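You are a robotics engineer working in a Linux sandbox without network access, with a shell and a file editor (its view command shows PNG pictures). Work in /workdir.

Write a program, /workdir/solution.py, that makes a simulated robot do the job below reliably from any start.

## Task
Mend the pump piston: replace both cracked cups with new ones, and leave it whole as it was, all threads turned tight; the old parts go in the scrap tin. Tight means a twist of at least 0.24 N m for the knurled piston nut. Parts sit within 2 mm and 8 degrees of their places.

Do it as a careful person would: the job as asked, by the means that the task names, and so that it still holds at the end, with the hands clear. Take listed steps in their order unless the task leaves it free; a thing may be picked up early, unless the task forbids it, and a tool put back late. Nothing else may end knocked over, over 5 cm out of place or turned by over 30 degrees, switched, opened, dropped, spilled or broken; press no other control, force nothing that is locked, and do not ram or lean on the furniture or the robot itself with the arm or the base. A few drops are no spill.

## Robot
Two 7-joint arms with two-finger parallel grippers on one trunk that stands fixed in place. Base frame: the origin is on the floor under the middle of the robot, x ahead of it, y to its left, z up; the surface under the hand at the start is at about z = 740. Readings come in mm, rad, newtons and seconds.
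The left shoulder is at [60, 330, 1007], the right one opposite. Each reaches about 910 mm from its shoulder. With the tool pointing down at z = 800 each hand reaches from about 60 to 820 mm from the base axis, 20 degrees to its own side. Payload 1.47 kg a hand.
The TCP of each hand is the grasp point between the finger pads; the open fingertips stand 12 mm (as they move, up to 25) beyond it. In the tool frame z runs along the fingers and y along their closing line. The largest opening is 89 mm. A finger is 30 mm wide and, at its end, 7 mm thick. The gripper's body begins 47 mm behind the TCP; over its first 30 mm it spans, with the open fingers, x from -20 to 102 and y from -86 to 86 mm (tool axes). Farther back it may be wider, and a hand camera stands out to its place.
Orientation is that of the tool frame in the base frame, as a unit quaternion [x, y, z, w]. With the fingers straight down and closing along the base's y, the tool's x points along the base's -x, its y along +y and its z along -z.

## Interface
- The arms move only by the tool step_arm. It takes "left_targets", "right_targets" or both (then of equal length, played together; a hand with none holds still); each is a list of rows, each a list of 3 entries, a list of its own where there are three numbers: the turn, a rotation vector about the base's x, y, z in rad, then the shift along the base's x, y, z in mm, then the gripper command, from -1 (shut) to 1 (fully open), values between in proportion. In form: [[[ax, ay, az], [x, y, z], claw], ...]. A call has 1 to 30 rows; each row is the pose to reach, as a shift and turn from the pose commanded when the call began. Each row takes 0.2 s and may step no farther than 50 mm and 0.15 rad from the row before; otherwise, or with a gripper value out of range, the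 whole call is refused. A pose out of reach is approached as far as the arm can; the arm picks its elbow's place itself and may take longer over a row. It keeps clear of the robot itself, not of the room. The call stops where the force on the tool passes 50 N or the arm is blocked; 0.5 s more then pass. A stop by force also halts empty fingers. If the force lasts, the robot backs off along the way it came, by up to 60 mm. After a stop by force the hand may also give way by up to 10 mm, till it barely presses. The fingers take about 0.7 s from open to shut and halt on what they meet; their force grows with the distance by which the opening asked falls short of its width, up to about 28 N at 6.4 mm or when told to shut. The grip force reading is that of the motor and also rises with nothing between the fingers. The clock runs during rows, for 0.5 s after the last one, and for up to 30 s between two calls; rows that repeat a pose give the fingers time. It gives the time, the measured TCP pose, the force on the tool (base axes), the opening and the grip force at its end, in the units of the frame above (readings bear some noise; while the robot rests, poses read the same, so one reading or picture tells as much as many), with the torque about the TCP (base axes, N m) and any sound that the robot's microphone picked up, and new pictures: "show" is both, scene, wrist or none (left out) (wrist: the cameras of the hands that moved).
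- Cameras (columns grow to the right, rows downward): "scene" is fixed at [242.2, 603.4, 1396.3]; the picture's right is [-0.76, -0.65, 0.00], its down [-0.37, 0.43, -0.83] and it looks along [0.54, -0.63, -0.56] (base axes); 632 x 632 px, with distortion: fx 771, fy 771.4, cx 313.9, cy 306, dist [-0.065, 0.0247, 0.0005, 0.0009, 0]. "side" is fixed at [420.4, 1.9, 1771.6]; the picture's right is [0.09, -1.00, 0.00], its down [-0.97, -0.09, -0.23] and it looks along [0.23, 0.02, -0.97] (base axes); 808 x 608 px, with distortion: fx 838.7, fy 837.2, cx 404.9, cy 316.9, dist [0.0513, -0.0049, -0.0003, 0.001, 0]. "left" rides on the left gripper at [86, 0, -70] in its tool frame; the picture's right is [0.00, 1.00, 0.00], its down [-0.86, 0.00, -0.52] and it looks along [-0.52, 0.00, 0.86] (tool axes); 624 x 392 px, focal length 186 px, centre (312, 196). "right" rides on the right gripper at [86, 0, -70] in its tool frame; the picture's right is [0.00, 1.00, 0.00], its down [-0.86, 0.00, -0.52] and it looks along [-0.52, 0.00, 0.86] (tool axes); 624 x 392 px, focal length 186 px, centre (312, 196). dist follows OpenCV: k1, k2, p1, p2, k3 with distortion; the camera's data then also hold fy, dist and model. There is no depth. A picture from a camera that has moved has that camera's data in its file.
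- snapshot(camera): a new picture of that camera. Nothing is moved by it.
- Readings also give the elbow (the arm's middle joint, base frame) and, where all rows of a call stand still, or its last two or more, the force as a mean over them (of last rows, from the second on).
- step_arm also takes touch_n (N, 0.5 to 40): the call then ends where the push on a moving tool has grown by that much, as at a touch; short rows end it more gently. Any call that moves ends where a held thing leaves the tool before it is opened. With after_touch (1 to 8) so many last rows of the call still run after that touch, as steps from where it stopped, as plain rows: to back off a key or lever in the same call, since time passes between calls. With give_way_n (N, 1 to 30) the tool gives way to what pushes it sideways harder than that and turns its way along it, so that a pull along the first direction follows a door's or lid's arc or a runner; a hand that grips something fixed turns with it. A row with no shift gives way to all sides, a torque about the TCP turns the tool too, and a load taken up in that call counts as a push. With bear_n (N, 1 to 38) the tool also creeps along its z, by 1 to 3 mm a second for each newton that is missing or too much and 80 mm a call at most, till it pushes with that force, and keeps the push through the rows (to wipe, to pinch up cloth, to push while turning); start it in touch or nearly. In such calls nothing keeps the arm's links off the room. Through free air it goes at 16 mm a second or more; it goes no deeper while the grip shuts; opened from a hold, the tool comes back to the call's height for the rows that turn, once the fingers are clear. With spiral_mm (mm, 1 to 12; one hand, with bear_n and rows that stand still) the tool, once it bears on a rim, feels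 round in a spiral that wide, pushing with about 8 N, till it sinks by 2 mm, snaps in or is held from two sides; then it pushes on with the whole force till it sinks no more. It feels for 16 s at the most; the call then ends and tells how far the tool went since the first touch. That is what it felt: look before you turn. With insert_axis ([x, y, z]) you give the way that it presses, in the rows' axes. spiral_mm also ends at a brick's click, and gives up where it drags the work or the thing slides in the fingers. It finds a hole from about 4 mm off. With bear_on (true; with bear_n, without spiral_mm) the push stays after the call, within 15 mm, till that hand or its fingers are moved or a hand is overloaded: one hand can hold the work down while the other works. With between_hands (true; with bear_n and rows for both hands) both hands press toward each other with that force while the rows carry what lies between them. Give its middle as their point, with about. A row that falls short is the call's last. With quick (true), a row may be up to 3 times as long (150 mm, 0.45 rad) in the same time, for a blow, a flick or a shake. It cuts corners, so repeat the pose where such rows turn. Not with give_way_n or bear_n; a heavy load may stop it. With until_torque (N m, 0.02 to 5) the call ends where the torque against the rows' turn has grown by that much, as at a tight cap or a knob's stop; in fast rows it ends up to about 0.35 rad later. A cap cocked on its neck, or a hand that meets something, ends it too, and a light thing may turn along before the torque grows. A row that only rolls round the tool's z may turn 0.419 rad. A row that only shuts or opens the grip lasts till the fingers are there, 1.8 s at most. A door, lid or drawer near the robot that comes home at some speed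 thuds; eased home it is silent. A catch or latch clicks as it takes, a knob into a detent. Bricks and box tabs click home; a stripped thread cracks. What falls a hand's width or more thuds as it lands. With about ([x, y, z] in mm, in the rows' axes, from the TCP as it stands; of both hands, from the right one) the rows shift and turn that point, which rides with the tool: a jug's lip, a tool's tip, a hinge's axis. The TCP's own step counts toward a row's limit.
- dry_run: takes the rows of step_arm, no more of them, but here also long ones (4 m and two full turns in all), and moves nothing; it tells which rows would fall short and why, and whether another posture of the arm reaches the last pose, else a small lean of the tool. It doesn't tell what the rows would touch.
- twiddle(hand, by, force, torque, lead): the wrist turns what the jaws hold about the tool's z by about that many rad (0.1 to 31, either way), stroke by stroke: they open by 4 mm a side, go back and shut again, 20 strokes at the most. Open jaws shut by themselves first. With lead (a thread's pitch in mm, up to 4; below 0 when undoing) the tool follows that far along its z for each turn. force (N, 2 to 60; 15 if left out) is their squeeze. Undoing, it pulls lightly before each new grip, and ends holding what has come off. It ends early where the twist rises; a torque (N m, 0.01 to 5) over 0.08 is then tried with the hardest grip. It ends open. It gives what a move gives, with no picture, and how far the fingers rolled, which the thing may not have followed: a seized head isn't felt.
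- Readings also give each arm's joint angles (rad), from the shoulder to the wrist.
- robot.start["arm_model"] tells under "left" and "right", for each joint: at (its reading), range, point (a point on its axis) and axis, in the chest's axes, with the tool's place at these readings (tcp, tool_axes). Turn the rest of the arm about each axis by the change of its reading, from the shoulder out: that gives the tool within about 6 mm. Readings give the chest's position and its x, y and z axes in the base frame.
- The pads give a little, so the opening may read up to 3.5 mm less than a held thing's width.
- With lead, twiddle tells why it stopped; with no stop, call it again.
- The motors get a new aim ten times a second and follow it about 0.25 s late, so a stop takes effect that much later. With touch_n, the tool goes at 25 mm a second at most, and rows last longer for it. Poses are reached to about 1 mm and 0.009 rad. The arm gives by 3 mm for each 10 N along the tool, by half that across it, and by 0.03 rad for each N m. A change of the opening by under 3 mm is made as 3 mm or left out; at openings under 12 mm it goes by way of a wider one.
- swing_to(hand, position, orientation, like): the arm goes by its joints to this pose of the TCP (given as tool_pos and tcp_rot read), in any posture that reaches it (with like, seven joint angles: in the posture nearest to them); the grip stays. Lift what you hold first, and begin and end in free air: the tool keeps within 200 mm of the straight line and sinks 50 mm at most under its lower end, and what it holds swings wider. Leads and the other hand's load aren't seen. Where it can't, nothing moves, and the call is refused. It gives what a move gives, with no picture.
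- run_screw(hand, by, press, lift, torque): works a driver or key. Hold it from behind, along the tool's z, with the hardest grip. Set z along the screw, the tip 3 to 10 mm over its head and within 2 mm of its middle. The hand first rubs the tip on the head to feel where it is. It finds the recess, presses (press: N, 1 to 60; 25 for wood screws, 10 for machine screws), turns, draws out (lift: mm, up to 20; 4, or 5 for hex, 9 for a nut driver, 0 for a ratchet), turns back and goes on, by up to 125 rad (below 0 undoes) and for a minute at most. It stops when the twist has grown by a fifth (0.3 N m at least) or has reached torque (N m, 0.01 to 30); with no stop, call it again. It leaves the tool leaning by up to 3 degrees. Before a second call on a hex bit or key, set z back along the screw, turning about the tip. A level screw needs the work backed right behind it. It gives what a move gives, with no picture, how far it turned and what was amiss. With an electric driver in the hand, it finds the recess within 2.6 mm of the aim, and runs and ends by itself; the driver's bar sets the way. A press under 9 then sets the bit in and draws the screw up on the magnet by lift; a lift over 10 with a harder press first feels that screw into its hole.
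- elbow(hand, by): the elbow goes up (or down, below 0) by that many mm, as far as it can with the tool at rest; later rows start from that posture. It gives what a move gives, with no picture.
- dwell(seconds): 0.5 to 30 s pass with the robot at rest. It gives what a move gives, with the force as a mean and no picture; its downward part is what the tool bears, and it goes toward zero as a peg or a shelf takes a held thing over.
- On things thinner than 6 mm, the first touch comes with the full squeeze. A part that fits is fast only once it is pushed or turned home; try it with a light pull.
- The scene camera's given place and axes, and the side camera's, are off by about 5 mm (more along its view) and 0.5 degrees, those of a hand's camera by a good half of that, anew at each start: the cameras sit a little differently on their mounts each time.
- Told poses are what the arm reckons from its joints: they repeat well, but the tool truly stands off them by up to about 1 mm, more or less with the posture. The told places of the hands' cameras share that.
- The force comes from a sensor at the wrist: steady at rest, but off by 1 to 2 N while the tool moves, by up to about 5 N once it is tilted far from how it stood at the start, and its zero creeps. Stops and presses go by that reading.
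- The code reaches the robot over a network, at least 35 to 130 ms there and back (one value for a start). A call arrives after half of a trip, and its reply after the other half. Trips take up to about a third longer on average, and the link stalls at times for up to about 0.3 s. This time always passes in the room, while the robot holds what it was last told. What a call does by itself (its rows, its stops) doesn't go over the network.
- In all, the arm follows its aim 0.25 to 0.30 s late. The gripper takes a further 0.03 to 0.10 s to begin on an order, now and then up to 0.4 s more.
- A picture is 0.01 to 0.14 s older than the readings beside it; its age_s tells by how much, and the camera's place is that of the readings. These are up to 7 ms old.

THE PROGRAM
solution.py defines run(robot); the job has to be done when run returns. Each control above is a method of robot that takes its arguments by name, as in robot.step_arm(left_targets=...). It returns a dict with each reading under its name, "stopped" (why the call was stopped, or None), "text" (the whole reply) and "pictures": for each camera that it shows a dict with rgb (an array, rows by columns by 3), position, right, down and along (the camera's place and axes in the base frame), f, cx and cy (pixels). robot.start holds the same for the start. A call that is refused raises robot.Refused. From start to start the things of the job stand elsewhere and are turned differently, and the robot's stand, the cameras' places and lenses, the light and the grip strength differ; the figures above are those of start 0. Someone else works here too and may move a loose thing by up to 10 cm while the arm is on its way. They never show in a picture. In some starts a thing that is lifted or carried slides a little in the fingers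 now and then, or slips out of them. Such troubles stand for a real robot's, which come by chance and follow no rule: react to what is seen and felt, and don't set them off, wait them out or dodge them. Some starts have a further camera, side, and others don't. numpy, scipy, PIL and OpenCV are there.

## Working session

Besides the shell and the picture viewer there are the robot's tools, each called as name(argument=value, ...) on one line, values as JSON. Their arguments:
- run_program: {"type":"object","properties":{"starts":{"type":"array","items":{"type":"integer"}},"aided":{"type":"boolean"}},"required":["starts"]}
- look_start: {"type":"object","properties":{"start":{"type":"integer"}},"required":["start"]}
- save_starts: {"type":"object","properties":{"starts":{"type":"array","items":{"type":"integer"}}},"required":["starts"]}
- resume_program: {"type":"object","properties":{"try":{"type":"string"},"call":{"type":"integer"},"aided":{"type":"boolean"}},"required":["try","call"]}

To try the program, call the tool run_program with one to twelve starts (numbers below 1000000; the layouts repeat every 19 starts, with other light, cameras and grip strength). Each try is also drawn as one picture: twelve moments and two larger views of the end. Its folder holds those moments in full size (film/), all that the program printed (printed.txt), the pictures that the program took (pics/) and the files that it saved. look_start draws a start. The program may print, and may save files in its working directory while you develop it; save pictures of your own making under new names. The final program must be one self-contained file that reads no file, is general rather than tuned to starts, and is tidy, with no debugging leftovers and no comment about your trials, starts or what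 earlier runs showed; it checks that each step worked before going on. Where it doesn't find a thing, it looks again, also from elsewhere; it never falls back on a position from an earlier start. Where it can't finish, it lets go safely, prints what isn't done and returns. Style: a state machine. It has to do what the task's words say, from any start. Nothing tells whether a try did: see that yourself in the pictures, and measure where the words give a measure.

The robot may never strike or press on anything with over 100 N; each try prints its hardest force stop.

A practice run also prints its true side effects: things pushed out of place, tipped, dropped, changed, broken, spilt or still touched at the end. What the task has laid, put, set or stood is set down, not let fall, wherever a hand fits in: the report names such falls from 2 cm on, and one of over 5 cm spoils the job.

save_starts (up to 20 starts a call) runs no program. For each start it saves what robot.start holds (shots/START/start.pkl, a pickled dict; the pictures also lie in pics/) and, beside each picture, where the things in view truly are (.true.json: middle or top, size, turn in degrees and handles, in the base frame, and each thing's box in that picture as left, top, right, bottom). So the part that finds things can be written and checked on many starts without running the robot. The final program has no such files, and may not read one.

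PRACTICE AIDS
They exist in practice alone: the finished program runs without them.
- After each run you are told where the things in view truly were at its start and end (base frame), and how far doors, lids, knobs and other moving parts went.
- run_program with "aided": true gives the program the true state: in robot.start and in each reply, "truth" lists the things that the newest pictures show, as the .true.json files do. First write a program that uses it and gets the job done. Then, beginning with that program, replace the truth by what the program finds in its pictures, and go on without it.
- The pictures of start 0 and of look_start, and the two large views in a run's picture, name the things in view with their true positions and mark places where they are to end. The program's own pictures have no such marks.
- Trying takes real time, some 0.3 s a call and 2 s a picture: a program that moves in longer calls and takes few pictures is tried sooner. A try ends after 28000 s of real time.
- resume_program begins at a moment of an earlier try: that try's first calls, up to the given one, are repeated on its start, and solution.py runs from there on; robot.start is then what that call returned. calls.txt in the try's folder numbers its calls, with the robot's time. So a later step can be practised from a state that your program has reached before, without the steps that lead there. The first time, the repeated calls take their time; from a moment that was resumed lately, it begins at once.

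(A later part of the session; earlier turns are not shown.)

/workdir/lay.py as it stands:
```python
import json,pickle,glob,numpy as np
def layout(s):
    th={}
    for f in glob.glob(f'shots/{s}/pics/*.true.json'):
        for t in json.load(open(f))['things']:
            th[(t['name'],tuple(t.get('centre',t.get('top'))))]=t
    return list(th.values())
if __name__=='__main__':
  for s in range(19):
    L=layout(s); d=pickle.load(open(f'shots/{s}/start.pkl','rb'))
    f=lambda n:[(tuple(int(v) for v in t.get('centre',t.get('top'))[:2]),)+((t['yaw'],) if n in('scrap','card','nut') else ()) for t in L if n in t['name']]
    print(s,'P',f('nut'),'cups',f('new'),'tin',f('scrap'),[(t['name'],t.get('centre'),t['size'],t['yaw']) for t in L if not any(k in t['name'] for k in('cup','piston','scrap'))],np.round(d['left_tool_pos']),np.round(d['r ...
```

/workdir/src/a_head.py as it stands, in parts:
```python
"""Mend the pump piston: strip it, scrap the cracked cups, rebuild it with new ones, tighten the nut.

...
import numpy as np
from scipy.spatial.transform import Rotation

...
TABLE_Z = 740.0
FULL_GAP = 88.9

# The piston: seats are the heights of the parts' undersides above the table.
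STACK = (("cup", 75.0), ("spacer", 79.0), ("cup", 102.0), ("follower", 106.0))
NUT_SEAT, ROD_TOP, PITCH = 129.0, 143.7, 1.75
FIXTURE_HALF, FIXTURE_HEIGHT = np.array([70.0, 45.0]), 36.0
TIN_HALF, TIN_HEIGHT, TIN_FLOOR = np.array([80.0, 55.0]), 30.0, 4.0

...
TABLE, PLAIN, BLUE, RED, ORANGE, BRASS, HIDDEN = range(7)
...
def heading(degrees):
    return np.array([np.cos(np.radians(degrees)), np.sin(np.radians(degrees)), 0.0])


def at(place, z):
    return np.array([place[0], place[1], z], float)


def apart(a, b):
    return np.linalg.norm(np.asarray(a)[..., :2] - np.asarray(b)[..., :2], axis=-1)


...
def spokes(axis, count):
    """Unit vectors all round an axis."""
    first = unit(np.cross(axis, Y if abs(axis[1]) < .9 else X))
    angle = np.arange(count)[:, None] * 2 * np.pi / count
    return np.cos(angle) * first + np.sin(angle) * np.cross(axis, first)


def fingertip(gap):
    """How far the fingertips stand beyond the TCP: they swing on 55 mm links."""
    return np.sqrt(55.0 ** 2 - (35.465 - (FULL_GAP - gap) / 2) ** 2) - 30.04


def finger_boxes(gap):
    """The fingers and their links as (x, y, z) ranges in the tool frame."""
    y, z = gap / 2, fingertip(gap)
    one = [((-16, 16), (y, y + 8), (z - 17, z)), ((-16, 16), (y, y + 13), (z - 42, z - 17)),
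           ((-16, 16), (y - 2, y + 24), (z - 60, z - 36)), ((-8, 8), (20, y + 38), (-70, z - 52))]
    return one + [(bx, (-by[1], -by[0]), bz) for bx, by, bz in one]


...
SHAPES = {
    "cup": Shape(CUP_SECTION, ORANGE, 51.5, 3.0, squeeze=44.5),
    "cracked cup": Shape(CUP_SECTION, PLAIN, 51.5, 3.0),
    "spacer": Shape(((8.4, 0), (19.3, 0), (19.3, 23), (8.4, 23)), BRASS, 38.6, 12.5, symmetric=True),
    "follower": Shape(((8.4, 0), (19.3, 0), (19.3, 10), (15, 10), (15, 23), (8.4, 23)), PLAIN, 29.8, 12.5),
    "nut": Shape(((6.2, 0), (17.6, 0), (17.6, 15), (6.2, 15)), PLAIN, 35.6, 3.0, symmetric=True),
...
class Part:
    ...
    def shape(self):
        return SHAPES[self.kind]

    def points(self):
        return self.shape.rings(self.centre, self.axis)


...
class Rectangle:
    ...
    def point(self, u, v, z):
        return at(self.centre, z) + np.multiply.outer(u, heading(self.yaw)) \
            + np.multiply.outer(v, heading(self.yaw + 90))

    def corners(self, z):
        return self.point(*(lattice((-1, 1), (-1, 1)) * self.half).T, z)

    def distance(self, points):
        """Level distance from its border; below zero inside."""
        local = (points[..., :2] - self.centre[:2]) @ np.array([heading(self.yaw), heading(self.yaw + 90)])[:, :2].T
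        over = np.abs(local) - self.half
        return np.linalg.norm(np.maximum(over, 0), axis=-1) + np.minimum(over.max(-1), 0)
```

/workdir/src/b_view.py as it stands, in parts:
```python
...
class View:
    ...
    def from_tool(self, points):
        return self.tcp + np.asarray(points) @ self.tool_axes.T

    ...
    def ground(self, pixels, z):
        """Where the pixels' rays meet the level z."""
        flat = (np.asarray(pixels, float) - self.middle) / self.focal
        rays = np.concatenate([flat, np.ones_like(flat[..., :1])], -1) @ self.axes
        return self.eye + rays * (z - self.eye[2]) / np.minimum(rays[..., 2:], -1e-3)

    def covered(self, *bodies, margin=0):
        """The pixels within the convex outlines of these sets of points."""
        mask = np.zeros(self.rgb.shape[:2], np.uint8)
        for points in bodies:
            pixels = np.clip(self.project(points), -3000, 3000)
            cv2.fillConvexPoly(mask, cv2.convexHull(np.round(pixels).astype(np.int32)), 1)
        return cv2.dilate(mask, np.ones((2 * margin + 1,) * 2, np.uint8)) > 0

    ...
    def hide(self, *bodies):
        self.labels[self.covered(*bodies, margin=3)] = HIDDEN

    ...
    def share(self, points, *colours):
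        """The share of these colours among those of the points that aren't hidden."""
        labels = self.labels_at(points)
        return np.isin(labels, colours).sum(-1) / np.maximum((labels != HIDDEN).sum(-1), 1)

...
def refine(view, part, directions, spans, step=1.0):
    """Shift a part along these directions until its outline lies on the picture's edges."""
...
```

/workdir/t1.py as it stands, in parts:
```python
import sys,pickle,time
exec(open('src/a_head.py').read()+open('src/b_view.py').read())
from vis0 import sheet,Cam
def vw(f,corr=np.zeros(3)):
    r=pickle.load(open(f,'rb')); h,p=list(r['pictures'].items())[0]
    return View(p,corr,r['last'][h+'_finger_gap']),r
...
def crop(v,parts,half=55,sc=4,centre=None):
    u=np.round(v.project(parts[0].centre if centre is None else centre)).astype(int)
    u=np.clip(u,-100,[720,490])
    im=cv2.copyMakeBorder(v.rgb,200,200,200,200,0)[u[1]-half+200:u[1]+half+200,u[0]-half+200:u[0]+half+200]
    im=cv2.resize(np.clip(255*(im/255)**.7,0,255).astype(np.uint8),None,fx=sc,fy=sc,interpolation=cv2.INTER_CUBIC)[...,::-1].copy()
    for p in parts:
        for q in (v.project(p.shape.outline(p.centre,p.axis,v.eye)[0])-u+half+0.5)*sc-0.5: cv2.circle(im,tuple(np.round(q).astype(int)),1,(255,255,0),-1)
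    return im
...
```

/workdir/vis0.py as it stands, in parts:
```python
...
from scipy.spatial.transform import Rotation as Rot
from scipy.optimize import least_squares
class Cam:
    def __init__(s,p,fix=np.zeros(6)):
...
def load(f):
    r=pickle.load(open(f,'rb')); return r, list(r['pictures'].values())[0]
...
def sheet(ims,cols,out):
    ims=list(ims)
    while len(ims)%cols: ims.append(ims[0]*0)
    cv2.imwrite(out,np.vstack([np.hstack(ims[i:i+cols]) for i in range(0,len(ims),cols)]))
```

View /tmp/a.png

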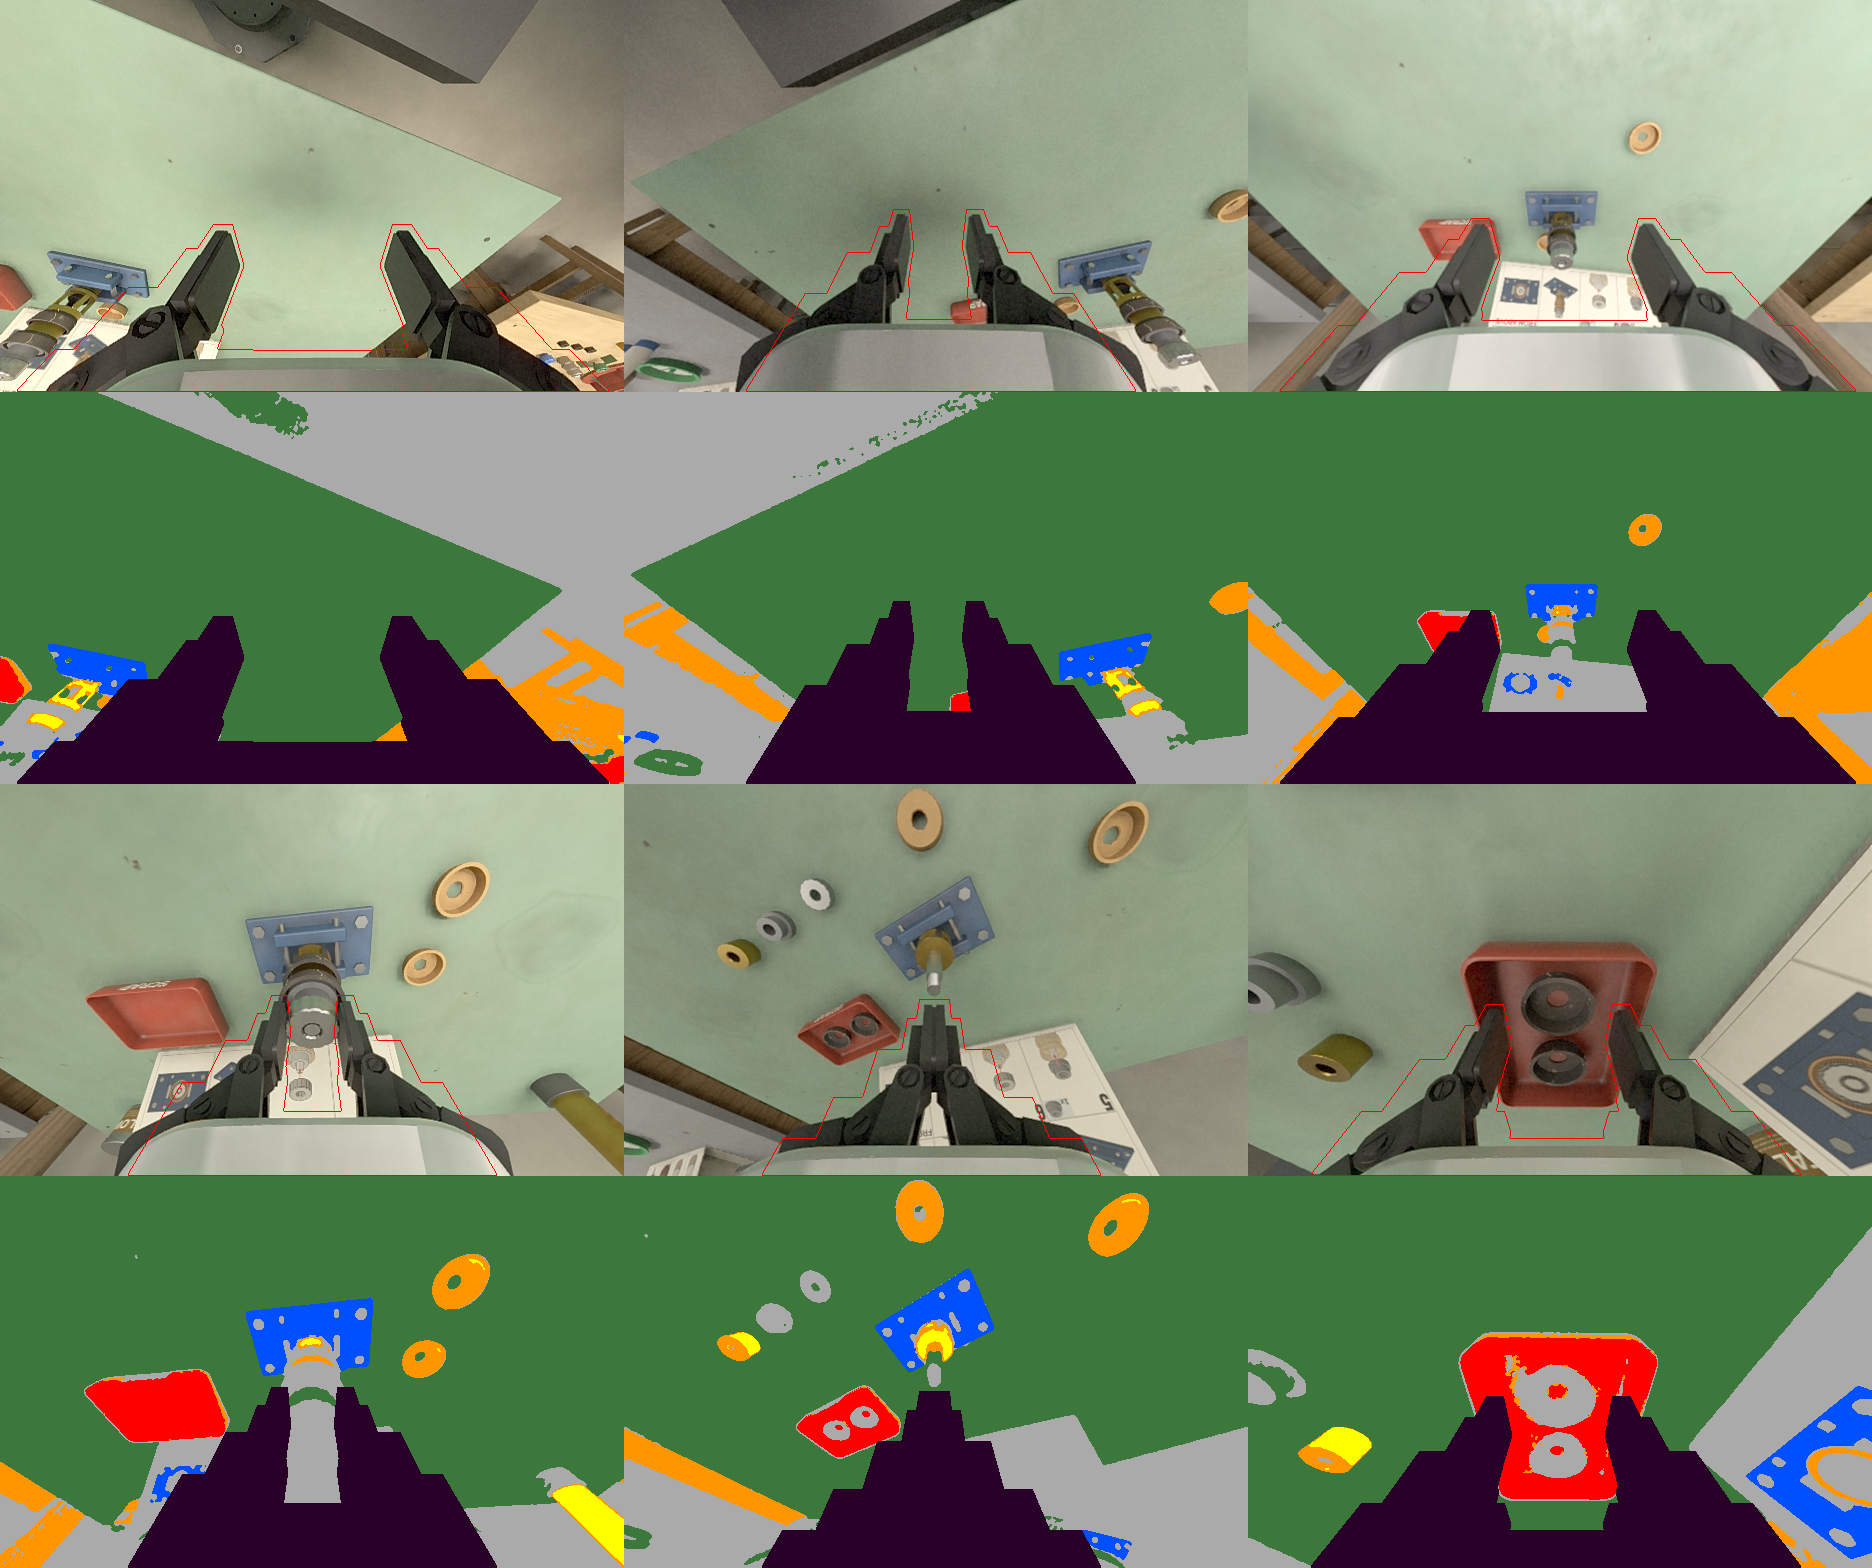

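```bash
cd /workdir; python - <<'E'
s=open('src/a_head.py').read()
s=s.replace("((-8, 8), (20, y + 38), (-70, z - 52))]","((-8, 8), (20, max(y + 36, 62)), (-75, z - 56))]")
s=s.replace("from scipy.spatial.transform import Rotation","from scipy.optimize import least_squares\nfrom scipy.spatial.transform import Rotation")
s=s.replace("FULL_GAP = 88.9\n","FULL_GAP = 88.9\nWORKSPACE = np.array([(180.0, -620.0), (920.0, 620.0)])\n")
open('src/a_head.py','w').write(s)
E
cat > src/c_find.py <<'E'

def in_workspace(points):
    return ((points[..., :2] > WORKSPACE[0]) & (points[..., :2] < WORKSPACE[1])).all(-1)


def blobs(mask, least=12):
    """The (column, row) pixels of each connected piece of a mask."""
    mask = cv2.morphologyEx(mask.astype(np.uint8), cv2.MORPH_OPEN, np.ones((3, 3), np.uint8))
    count, index, stats, _ = cv2.connectedComponentsWithStats(mask)
    return [np.argwhere(index == i)[:, ::-1] for i in range(1, count) if stats[i, cv2.CC_STAT_AREA] >= least]


def find_box(views, colour, half, height):
    """The box of this colour and size that stands on the table, from its border against the table."""
    levels = (TABLE_Z + 1, TABLE_Z + height / 2, TABLE_Z + height)
    border, body = [], []
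    for view in views:
        mask = cv2.dilate((view.labels == colour).astype(np.uint8), np.ones((3, 3), np.uint8))
        rim = mask > cv2.erode(mask, np.ones((3, 3), np.uint8))
        rim &= cv2.dilate((view.labels == TABLE).astype(np.uint8), np.ones((5, 5), np.uint8)) > 0
        pieces = [p for p in blobs(mask, 150) if in_workspace(view.ground(p.mean(0), TABLE_Z))]
        piece = max(pieces, key=lambda p: rim[p[:, 1], p[:, 0]].sum(), default=None)
        if piece is not None and rim[piece[:, 1], piece[:, 0]].sum() >= 25:
            border.append([view.ground(piece[rim[piece[:, 1], piece[:, 0]]], z) for z in levels])
            body.append([view.ground(piece[::len(piece) // 100], z) for z in levels])
    if not border:
        return None
    border, body = np.concatenate(border, 1), np.concatenate(body, 1)

    def misfit(guess):
        box = Rectangle(guess[:2], guess[2], half)
        return np.concatenate([box.distance(border).min(0), np.maximum(box.distance(body).min(0), 0)])

    middle = np.median(body[1], 0)[:2]
    fit = min((least_squares(misfit, [*middle, yaw], loss="cauchy", f_scale=2) for yaw in (0, 45, 90, 135)),
              key=lambda f: f.cost)
    box = Rectangle(fit.x[:2], fit.x[2], half)
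    sides = box.point(*(np.array([(1, 0), (0, 1), (-1, 0), (0, -1)]) * half).T, 0) - at(box.centre, 0)
    facing = ((border[2] - at(box.centre, 0)) @ (sides / (sides ** 2).sum(1, keepdims=True)).T).argmax(1)
    good = np.abs(fit.fun[:border.shape[1]]) < 5
    sides_seen = (np.bincount(facing[good], minlength=4) >= 12).sum()
    return box if good.mean() > .7 and sides_seen >= 3 else None


def resting(kind, place, axis, floor):
    """A part of this kind that lies on a level floor with its axis so."""
    part = Part(kind, at(place, 0), axis)
    return replace(part, centre=at(place, floor - part.points()[:, 2].min()))


def identify(view, pixels, kinds, floor):
    """The kind and pose that explain a blob best: upright, upside down or on its side."""
    def best(axes_of):
        fits = []
        for kind in kinds:
            for axis in axes_of(SHAPES[kind]):
                part = resting(kind, (0, 0), axis, floor)
                part.centre = view.ground(pixels.mean(0), part.centre[2])
                expected = view.covered(part.points()).sum()
                if .25 * expected < len(pixels) < 1.5 * expected:
                    span = 7 if len(pixels) > .7 * expected else 14
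                    fit = refine(view, part, (X, Y), (span, span))
                    inside = view.covered(fit.points(), margin=1)[pixels[:, 1], pixels[:, 0]].mean()
                    fits.append(replace(fit, score=fit.score * inside ** 2))
        return fits

    fits = best(lambda shape: [Z] if shape.symmetric else [Z, -Z])
    if not any(fit.score > SURE for fit in fits):
        lying = best(lambda shape: [heading(a) for a in range(0, 180 if shape.symmetric else 360, 15)])
        fits += [replace(fit, score=fit.score - .1) for fit in lying]
    return max(fits, key=lambda fit: fit.score, default=None)


def find_parts(view, tin, near=None, within=300.0):
    """The loose parts on the table and in the tin, near the camera or near a given place."""
    parts = []
    warm = np.isin(view.labels, (ORANGE, BRASS))
    plain = (view.labels == PLAIN) & (cv2.dilate(warm.astype(np.uint8), np.ones((3, 3), np.uint8)) == 0)
    for mask, kinds in ((warm, ("cup", "spacer")), (plain, ("nut", "follower", "cracked cup"))):
        for pixels in blobs(mask, 40):
            place = view.ground(pixels.mean(0), TABLE_Z + 10)
            if not in_workspace(place) or apart(place, view.eye if near is None else near) > within:
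                continue
            if view.share(at(place, TABLE_Z) + 42 * spokes(Z, 24), TABLE, RED) < .3:
                continue
            in_tin = tin is not None and tin.distance(place) < 0
            part = identify(view, pixels, kinds, TABLE_Z + TIN_FLOOR * in_tin)
            if part is not None:
                parts.append(part)
    parts.sort(key=lambda p: -p.score)
    return [p for i, p in enumerate(parts) if all(apart(p.centre, q.centre) > 25 for q in parts[:i])]

E
cat > t2.py <<'E'
from t1 import *
import glob,os
exec(open('src/a_head.py').read()+open('src/b_view.py').read()+'SURE=.6\n'+open('src/c_find.py').read())
import t1; t1.View=View
C=pickle.load(open('corr.pkl','rb')); cal=pickle.load(open('cal.pkl','rb'))
from lay import layout
def pist(P): return [np.vstack([at(P,z)+29*spokes(Z,16) for z in(775,885)]),np.vstack([Rectangle(np.array(P),90,FIXTURE_HALF).corners(z) for z in (740,750)])]
for s in cal:
    L=layout(s); P=cal[s][2]; T=[t for t in L if 'scrap' in t['name']][0]
    for n in('survey','p0','p2','p4','c0'):
        f=f'runs/007_start{s}/{n}.pkl'; h=list(pickle.load(open(f,'rb'))['pictures'])[0]
        t0=time.time(); v,r=vw(f,C[s,h]); fx=find_box([v],BLUE,FIXTURE_HALF,8); v.hide(*pist(P)); tin=find_box([v],RED,TIN_HALF,TIN_HEIGHT)
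        ps=find_parts(v,tin,within=450)
        o=lambda b,c:None if b is None else (np.round(b.centre-c[:2],1).tolist(),round(b.yaw%180,1))
        cups=np.array([t['centre'] for t in L if 'new' in t['name']])
        print(s,n,'fix',o(fx,P),'tin',o(tin,T['top']),[(p.kind,np.round((p.centre-cups[apart(cups,p.centre).argmin()])[:2],1).tolist(),round(p.axis[2]),round(p.score,2)) for p in ps],round(time.time()-t0,1))
E
python t2.py
```

```text
0 survey fix None tin None [('cup', [-1.2, -1.5], 1, np.float64(0.84)), ('nut', [-75.4, -248.7], 1, np.float64(0.21))] 0.5
0 p0 fix ([-0.3, 3.6], np.float64(89.9)) tin ([0.4, 0.4], np.float64(89.4)) [('cup', [-0.4, -1.2], 1, np.float64(0.95)), ('nut', [-89.0, -234.9], 0, np.float64(0.12))] 0.4
0 p2 fix ([-0.2, -3.9], np.float64(90.2)) tin None [('cup', [0.5, 0.5], 1, np.float64(0.97)), ('spacer', [10.0, -10.6], 0, np.float64(0.16))] 0.3
0 p4 fix ([-1.1, 4.9], np.float64(89.9)) tin ([-0.9, 2.5], np.float64(89.9)) [('cup', [-0.8, -0.1], 1, np.float64(0.97)), ('nut', [-459.5, -284.2], 1, np.float64(0.29))] 0.3
0 c0 fix ([0.6, 4.6], np.float64(90.9)) tin None [('cup', [-0.5, -0.2], 1, np.float64(0.97)), ('cup', [0.2, 0.8], 1, np.float64(0.9)), ('cracked cup', [171.4, -17.9], 0, np.float64(-0.05))] 0.3
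1 survey fix None tin None [('cracked cup', [-83.7, -432.6], 0, np.float64(0.25))] 0.9
1 p0 fix ([1.4, -4.8], np.float64(89.5)) tin ([2.2, -4.3], np.float64(89.0)) [('cup', [2.7, -1.9], 1, np.float64(0.91)), ('cup', [3.5, -2.8], 1, np.float64(0.89)), ('cracked cup', [-71.5, -414.4], 0, np.float64(0.13))] 0.7
1 p2 fix ([0.3, 4.0], np.float64(89.4)) tin ([1.1, -5.3], np.float64(88.2)) [] 0.1
1 p4 fix ([0.5, -4.2], np.float64(89.7)) tin None [('cup', [2.6, -0.0], 1, np.float64(0.78)), ('cup', [3.7, 0.5], 1, np.float64(0.78)), ('cup', [-8.4, -348.5], 0, np.float64(0.11))] 0.3
1 c0 fix None tin None [('cup', [0.2, -0.6], 1, np.float64(0.97)), ('cup', [-0.0, -0.0], 1, np.float64(0.93))] 0.1
2 survey fix None tin None [('cup', [1.4, -0.1], 1, np.float64(0.98)), ('cup', [2.1, -1.4], 1, np.float64(0.9)), ('cracked cup', [159.5, -266.2], 1, np.float64(0.3))] 0.8
2 p0 fix ([0.6, -4.6], np.float64(89.7)) tin ([1.2, -2.5], np.float64(88.8)) [('cup', [1.1, 0.7], 1, np.float64(0.99)), ('cup', [2.2, -0.2], 1, np.float64(0.9)), ('nut', [341.7, -291.5], 0, np.float64(0.49)), ('cracked cup', [141.9, -246.7], 0, np.float64(0.16))] 1.1
2 p2 fix ([-0.1, 4.4], np.float64(89.4)) tin ([0.2, -0.6], np.float64(89.3)) [('cup', [0.2, 0.1], 1, np.float64(0.97))] 0.2
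2 p4 fix ([0.7, -4.6], np.float64(90.0)) tin None [('cup', [1.3, 1.5], 1, np.float64(0.94)), ('cup', [2.1, 0.5], 1, np.float64(0.82))] 0.2
2 c0 fix None tin None [('cup', [1.0, -0.2], 1, np.float64(0.98)), ('cup', [2.0, -1.8], 1, np.float64(0.92))] 0.2
5 survey fix None tin None [('cup', [0.4, 1.5], 1, np.float64(0.96)), ('cup', [-0.2, 1.2], 1, np.float64(0.82)), ('cracked cup', [-67.3, -164.2], -1, np.float64(0.14))] 0.9
5 p0 fix ([0.7, -2.4], np.float64(89.8)) tin ([1.3, 1.9], np.float64(89.1)) [('cup', [0.7, 2.3], 1, np.float64(0.96)), ('cup', [0.2, 0.9], 1, np.float64(0.95)), ('follower', [-78.2, -166.6], 0, np.float64(0.1))] 0.6
5 p2 fix ([0.4, 4.9], np.float64(89.5)) tin ([0.0, -2.5], np.float64(89.9)) [('cup', [0.6, -0.2], 1, np.float64(0.94)), ('cup', [0.1, -0.8], 1, np.float64(0.94))] 0.2
5 p4 fix ([-0.8, -3.7], np.float64(90.0)) tin None [('cup', [-1.3, 1.2], 1, np.float64(0.97)), ('cup', [-0.7, 1.3], 1, np.float64(0.89))] 0.3
5 c0 fix None tin None [('cup', [-0.5, 0.8], 1, np.float64(0.98))] 0.2
8 survey fix None tin None [('cup', [-1.6, -0.9], 1, np.float64(0.95)), ('cup', [-2.5, -1.1], 1, np.float64(0.84)), ('cracked cup', [-21.4, -376.5], 0, np.float64(0.28))] 0.8
8 p0 fix ([-0.9, -4.1], np.float64(90.2)) tin ([1.4, -1.6], np.float64(89.6)) [('cup', [-1.0, -0.5], 1, np.float64(0.97)), ('cup', [-1.3, -1.1], 1, np.float64(0.96)), ('cracked cup', [163.9, -436.9], -1, np.float64(0.16)), ('cracked cup', [-13.8, -364.6], 0, np.float64(0.13))] 0.9
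8 p2 fix ([-1.1, 5.7], np.float64(90.0)) tin None [('cup', [-1.4, 0.5], 1, np.float64(0.95)), ('cup', [-1.3, -0.2], 1, np.float64(0.94))] 0.2
8 p4 fix ([0.0, -4.2], np.float64(90.5)) tin None [('cup', [0.2, -0.1], 1, np.float64(0.95))] 0.3
8 c0 fix None tin None [('cup', [0.9, 0.6], 1, np.float64(0.98)), ('cup', [0.5, -0.2], 1, np.float64(0.85)), ('cracked cup', [145.8, -77.1], 1, np.float64(0.13))] 0.6
12 survey fix None tin None [('cup', [-1.8, 0.1], 1, np.float64(0.97)), ('cup', [-3.6, -0.4], 1, np.float64(0.88)), ('cracked cup', [94.7, -363.1], 0, np.float64(0.21))] 0.9
12 p0 fix ([-1.4, 4.0], np.float64(90.3)) tin ([-0.8, 1.5], np.float64(90.3)) [('cup', [-1.1, 0.2], 1, np.float64(0.97)), ('cup', [-2.4, -0.1], 1, np.float64(0.97)), ('cracked cup', [99.1, -365.7], 0, np.float64(0.06))] 0.5
12 p2 fix ([-1.0, 5.0], np.float64(89.8)) tin ([0.7, 3.5], np.float64(90.0)) [('cup', [-0.9, -0.2], 1, np.float64(0.94))] 0.2
12 p4 fix ([-1.3, -5.2], np.float64(90.5)) tin None [('cup', [-0.8, -1.6], 1, np.float64(0.92))] 0.1
12 c0 fix None tin None [('cup', [0.5, 0.2], 1, np.float64(0.98)), ('cup', [-2.2, -0.3], 1, np.float64(0.86))] 0.2
14 survey fix None tin None [('cup', [-0.4, -0.3], 1, np.float64(0.97)), ('cracked cup', [-78.3, -195.3], 0, np.float64(0.24))] 0.8
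14 p0 fix ([-0.7, 3.7], np.float64(90.0)) tin ([-0.3, 1.8], np.float64(89.7)) [('cup', [-0.4, -0.3], 1, np.float64(0.97)), ('follower', [-59.9, -187.3], 0, np.float64(0.1))] 0.6
14 p2 fix ([-0.3, -4.6], np.float64(90.3)) tin None [('cup', [-0.5, 0.4], 1, np.float64(0.99))] 0.1
14 p4 fix ([-0.6, 4.7], np.float64(89.9)) tin ([0.3, 2.4], np.float64(90.1)) [('cup', [-0.6, 0.2], 1, np.float64(0.97)), ('cup', [-0.4, -1.4], 1, np.float64(0.94))] 0.2
14 c0 fix None tin None [('cup', [-0.3, -0.3], 1, np.float64(0.97))] 0.2
18 survey fix None tin ([0.8, -3.2], np.float64(90.0)) [('cup', [-1.3, -1.6], 1, np.float64(0.84)), ('cracked cup', [-78.2, -139.3], -1, np.float64(0.24))] 0.9
18 p0 fix ([-0.1, 3.7], np.float64(89.6)) tin ([-1.0, -0.4], np.float64(89.4)) [('cup', [-0.8, -0.3], 1, np.float64(0.96)), ('cup', [0.8, -1.7], 1, np.float64(0.94)), ('follower', [-74.8, -145.7], 0, np.float64(0.13))] 0.6
18 p2 fix ([-0.4, -4.3], np.float64(89.8)) tin None [('cup', [-0.9, -0.2], 1, np.float64(0.98)), ('cup', [1.1, -1.5], 1, np.float64(0.85))] 0.2
18 p4 fix ([-0.5, 4.4], np.float64(89.3)) tin ([-1.5, 0.3], np.float64(89.5)) [('cup', [-0.7, -0.6], 1, np.float64(0.94)), ('spacer', [2.6, -9.7], 1, np.float64(0.79))] 0.2
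18 c0 fix None tin None [('cup', [0.5, 0.3], 1, np.float64(0.97)), ('cracked cup', [107.7, -32.7], 0, np.float64(0.08))] 0.3
```

```bash
cd /workdir; sed -i 's/np.array(\[70.0, 45.0\])/np.array([65.5, 45.0])/; s/np.array(\[80.0, 55.0\])/np.array([79.0, 55.0])/' src/a_head.py; cat > t3.py <<'E'
from t1 import *
C=pickle.load(open('corr.pkl','rb')); cal=pickle.load(open('cal.pkl','rb'))
ims=[]
for s,(h,x,P) in cal.items():
    ref=at(np.array(P)+x[6:8],0); o=[];E=[]
    for n in range(8):
        v,r=vw(f'runs/007_start{s}/p{n}.pkl',C[s,h])
        p=refine(v,Part('nut',at(P,876.5)+[3,-4,0],Z),(X,Y),(8,8)); e=at(p.centre,0)-ref; E.append(e[:2])
        o.append((np.round(v.tool_axes.T@e,2)[:2].tolist(),round(p.score,2)))
        if n==1: ims.append(crop(v,[p],half=40,sc=5))
    print(s,o,'avg',np.round((E[1]+E[3])/2,2),np.round((E[2]+E[4])/2,2))
fix=C[2,'right']
for n,k in (('held_cracked0','cracked cup'),('held_cracked1','cracked cup'),('held_follower0','follower'),('hover_follower0','follower'),('grip_follower0','follower'),('grip_spacer0','spacer'),('held_spacer0','spacer'),('hover_spacer0','spacer'),('hover_nut0','nut')):
    v,r=vw(f'runs/006_start2/{n}.pkl',fix); sh=SHAPES[k]
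    p=Part(k,v.from_tool([0,0,fingertip(v.gap)-sh.height/2+sh.hold]),-v.tool_axes[:,2])
    q=refine(v,p,(v.tool_axes[:,0],v.tool_axes[:,2]),(6,6))
    tr=min(r['truth'],key=lambda t:np.linalg.norm(np.array(t.get('centre',[0,0,0]))-q.centre))
    print(n,np.round(v.tool_axes.T@(q.centre-p.centre),2),round(q.score,2),np.round(q.centre,1),tr['name'],tr['centre'],tr['foot_top_z'])
    ims.append(crop(v,[q],half=50,sc=4))
for n,k,c in (('put_spacer0','spacer',[479.4,-270]),('put_follower0','follower',[480,-190]),('put_nut0','nut',[480,-110])):
    v,r=vw(f'runs/006_start2/{n}.pkl',fix); q=refine(v,Part(k,at(c,740+SHAPES[k].height/2),Z),(X,Y),(6,6)); print(n,np.round(q.centre,1),q.score); ims.append(crop(v,[q],half=40,sc=5))
sheet(ims,5,'/tmp/a.png')
E
python t3.py
```

```text
0 [([1.24, 0.05], 0.75), ([1.25, -0.06], 0.83), ([0.57, -0.28], 0.75), ([-0.17, 0.02], 0.83), ([1.0, 0.12], 0.8), ([-0.33, 0.2], 0.81), ([1.16, 0.16], 0.79), ([1.07, 0.3], 0.75)] avg [-0.7  -0.09] [0.19 0.23]
1 [([0.15, -0.4], 0.71), ([-0.51, 0.14], 0.83), ([0.11, 0.62], 0.72), ([-1.83, -0.29], 0.85), ([0.09, -0.14], 0.75), ([-0.86, 0.01], 0.78), ([-0.37, -0.16], 0.84), ([-0.4, 0.03], 0.82)] avg [-0.66  0.24] [ 0.38 -0.  ]
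2 [([0.29, -0.56], 0.77), ([-0.27, 0.1], 0.78), ([0.02, 0.68], 0.69), ([-0.88, 0.11], 0.88), ([0.09, -1.05], 0.8), ([0.94, -0.09], 0.81), ([-0.27, -0.09], 0.85), ([-0.12, -0.27], 0.75)] avg [-0.3  -0.01] [ 0.87 -0.03]
5 [([0.87, 0.26], 0.69), ([0.92, 0.07], 0.76), ([0.67, 0.2], 0.76), ([-0.46, 0.02], 0.79), ([0.78, -0.21], 0.74), ([-0.6, 0.03], 0.82), ([0.85, -0.41], 0.77), ([0.84, -0.74], 0.72)] avg [-0.68  0.12] [ 0.19 -0.08]
8 [([1.32, -0.68], 0.75), ([0.15, -0.46], 0.8), ([0.59, -0.1], 0.79), ([-0.75, -0.0], 0.84), ([0.64, -0.65], 0.8), ([-0.74, -0.64], 0.83), ([0.62, -0.21], 0.79), ([0.63, -0.5], 0.71)] avg [-0.47 -0.18] [ 0.27 -0.05]
12 [([1.41, -0.01], 0.72), ([0.45, -0.21], 0.89), ([0.64, -0.06], 0.75), ([-0.59, 0.1], 0.83), ([0.89, -0.55], 0.76), ([-0.22, -0.2], 0.81), ([0.26, -0.21], 0.81), ([0.3, -0.25], 0.77)] avg [-0.52 -0.16] [ 0.24 -0.12]
14 [([1.37, 0.21], 0.7), ([0.92, -0.43], 0.76), ([0.08, -0.98], 0.89), ([-0.28, 0.02], 0.82), ([1.3, 0.34], 0.78), ([-0.64, -0.13], 0.79), ([0.76, -0.3], 0.78), ([0.91, -0.99], 0.78)] avg [-0.57 -0.29] [0.59 0.68]
18 [([1.45, -0.33], 0.78), ([0.99, -0.19], 0.86), ([1.23, -0.39], 0.85), ([0.08, -0.03], 0.85), ([1.29, 0.14], 0.73), ([-0.12, 0.43], 0.8), ([1.06, 0.16], 0.83), ([1.23, 0.29], 0.82)] avg [-0.44 -0.12] [0.26 0.06]
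held_cracked0 [ 0.07  0.   -1.56] 0.8 [600.2 -10.3 923.6] cracked cup [600.0, -10.0, 922.0] [914.0, 930.0]
held_cracked1 [ 0.44  0.   -1.44] 0.79 [599.9 -10.6 923.8] cracked cup [600.0, -11.0, 922.0] [914.0, 930.0]
held_follower0 [-2.15 -0.    1.04] 0.9 [602.4 -10.9 913.5] piston follower [600.0, -10.0, 914.0] [903.0, 926.0]
hover_follower0 [-1.74  0.    1.22] 0.91 [601.6 -11.2 912.7] piston follower [600.0, -10.0, 913.0] [902.0, 925.0]
grip_follower0 [-0.41  0.   -0.93] 0.73 [600.1 -10.6 858.6] piston follower [600.0, -10.0, 857.0] [846.0, 869.0]
grip_spacer0 [-3.37  0.    2.59] 0.6 [602.8 -12.2 828.2] piston spacer [599.0, -10.0, 830.0] [819.0, 842.0]
held_spacer0 [-2.67 -0.    3.11] 0.9 [602.2 -11.6 912.1] piston spacer [599.0, -10.0, 915.0] [903.0, 926.0]
hover_spacer0 [-2.96 -0.    3.85] 0.83 [602.  -11.4 910.8] piston spacer [599.0, -10.0, 913.0] [901.0, 924.0]
hover_nut0 [-1.89  0.    0.19] 0.74 [600.9 -10.9 919.7] knurled piston nut [599.0, -10.0, 921.0] [914.0, 929.0]
put_spacer0 [ 480.9 -270.4  751.5] 0.9285714285714286
put_follower0 [ 481.  -191.1  751.5] 0.9558823529411765
put_nut0 [ 479.5 -110.6  747.5] 0.8
```

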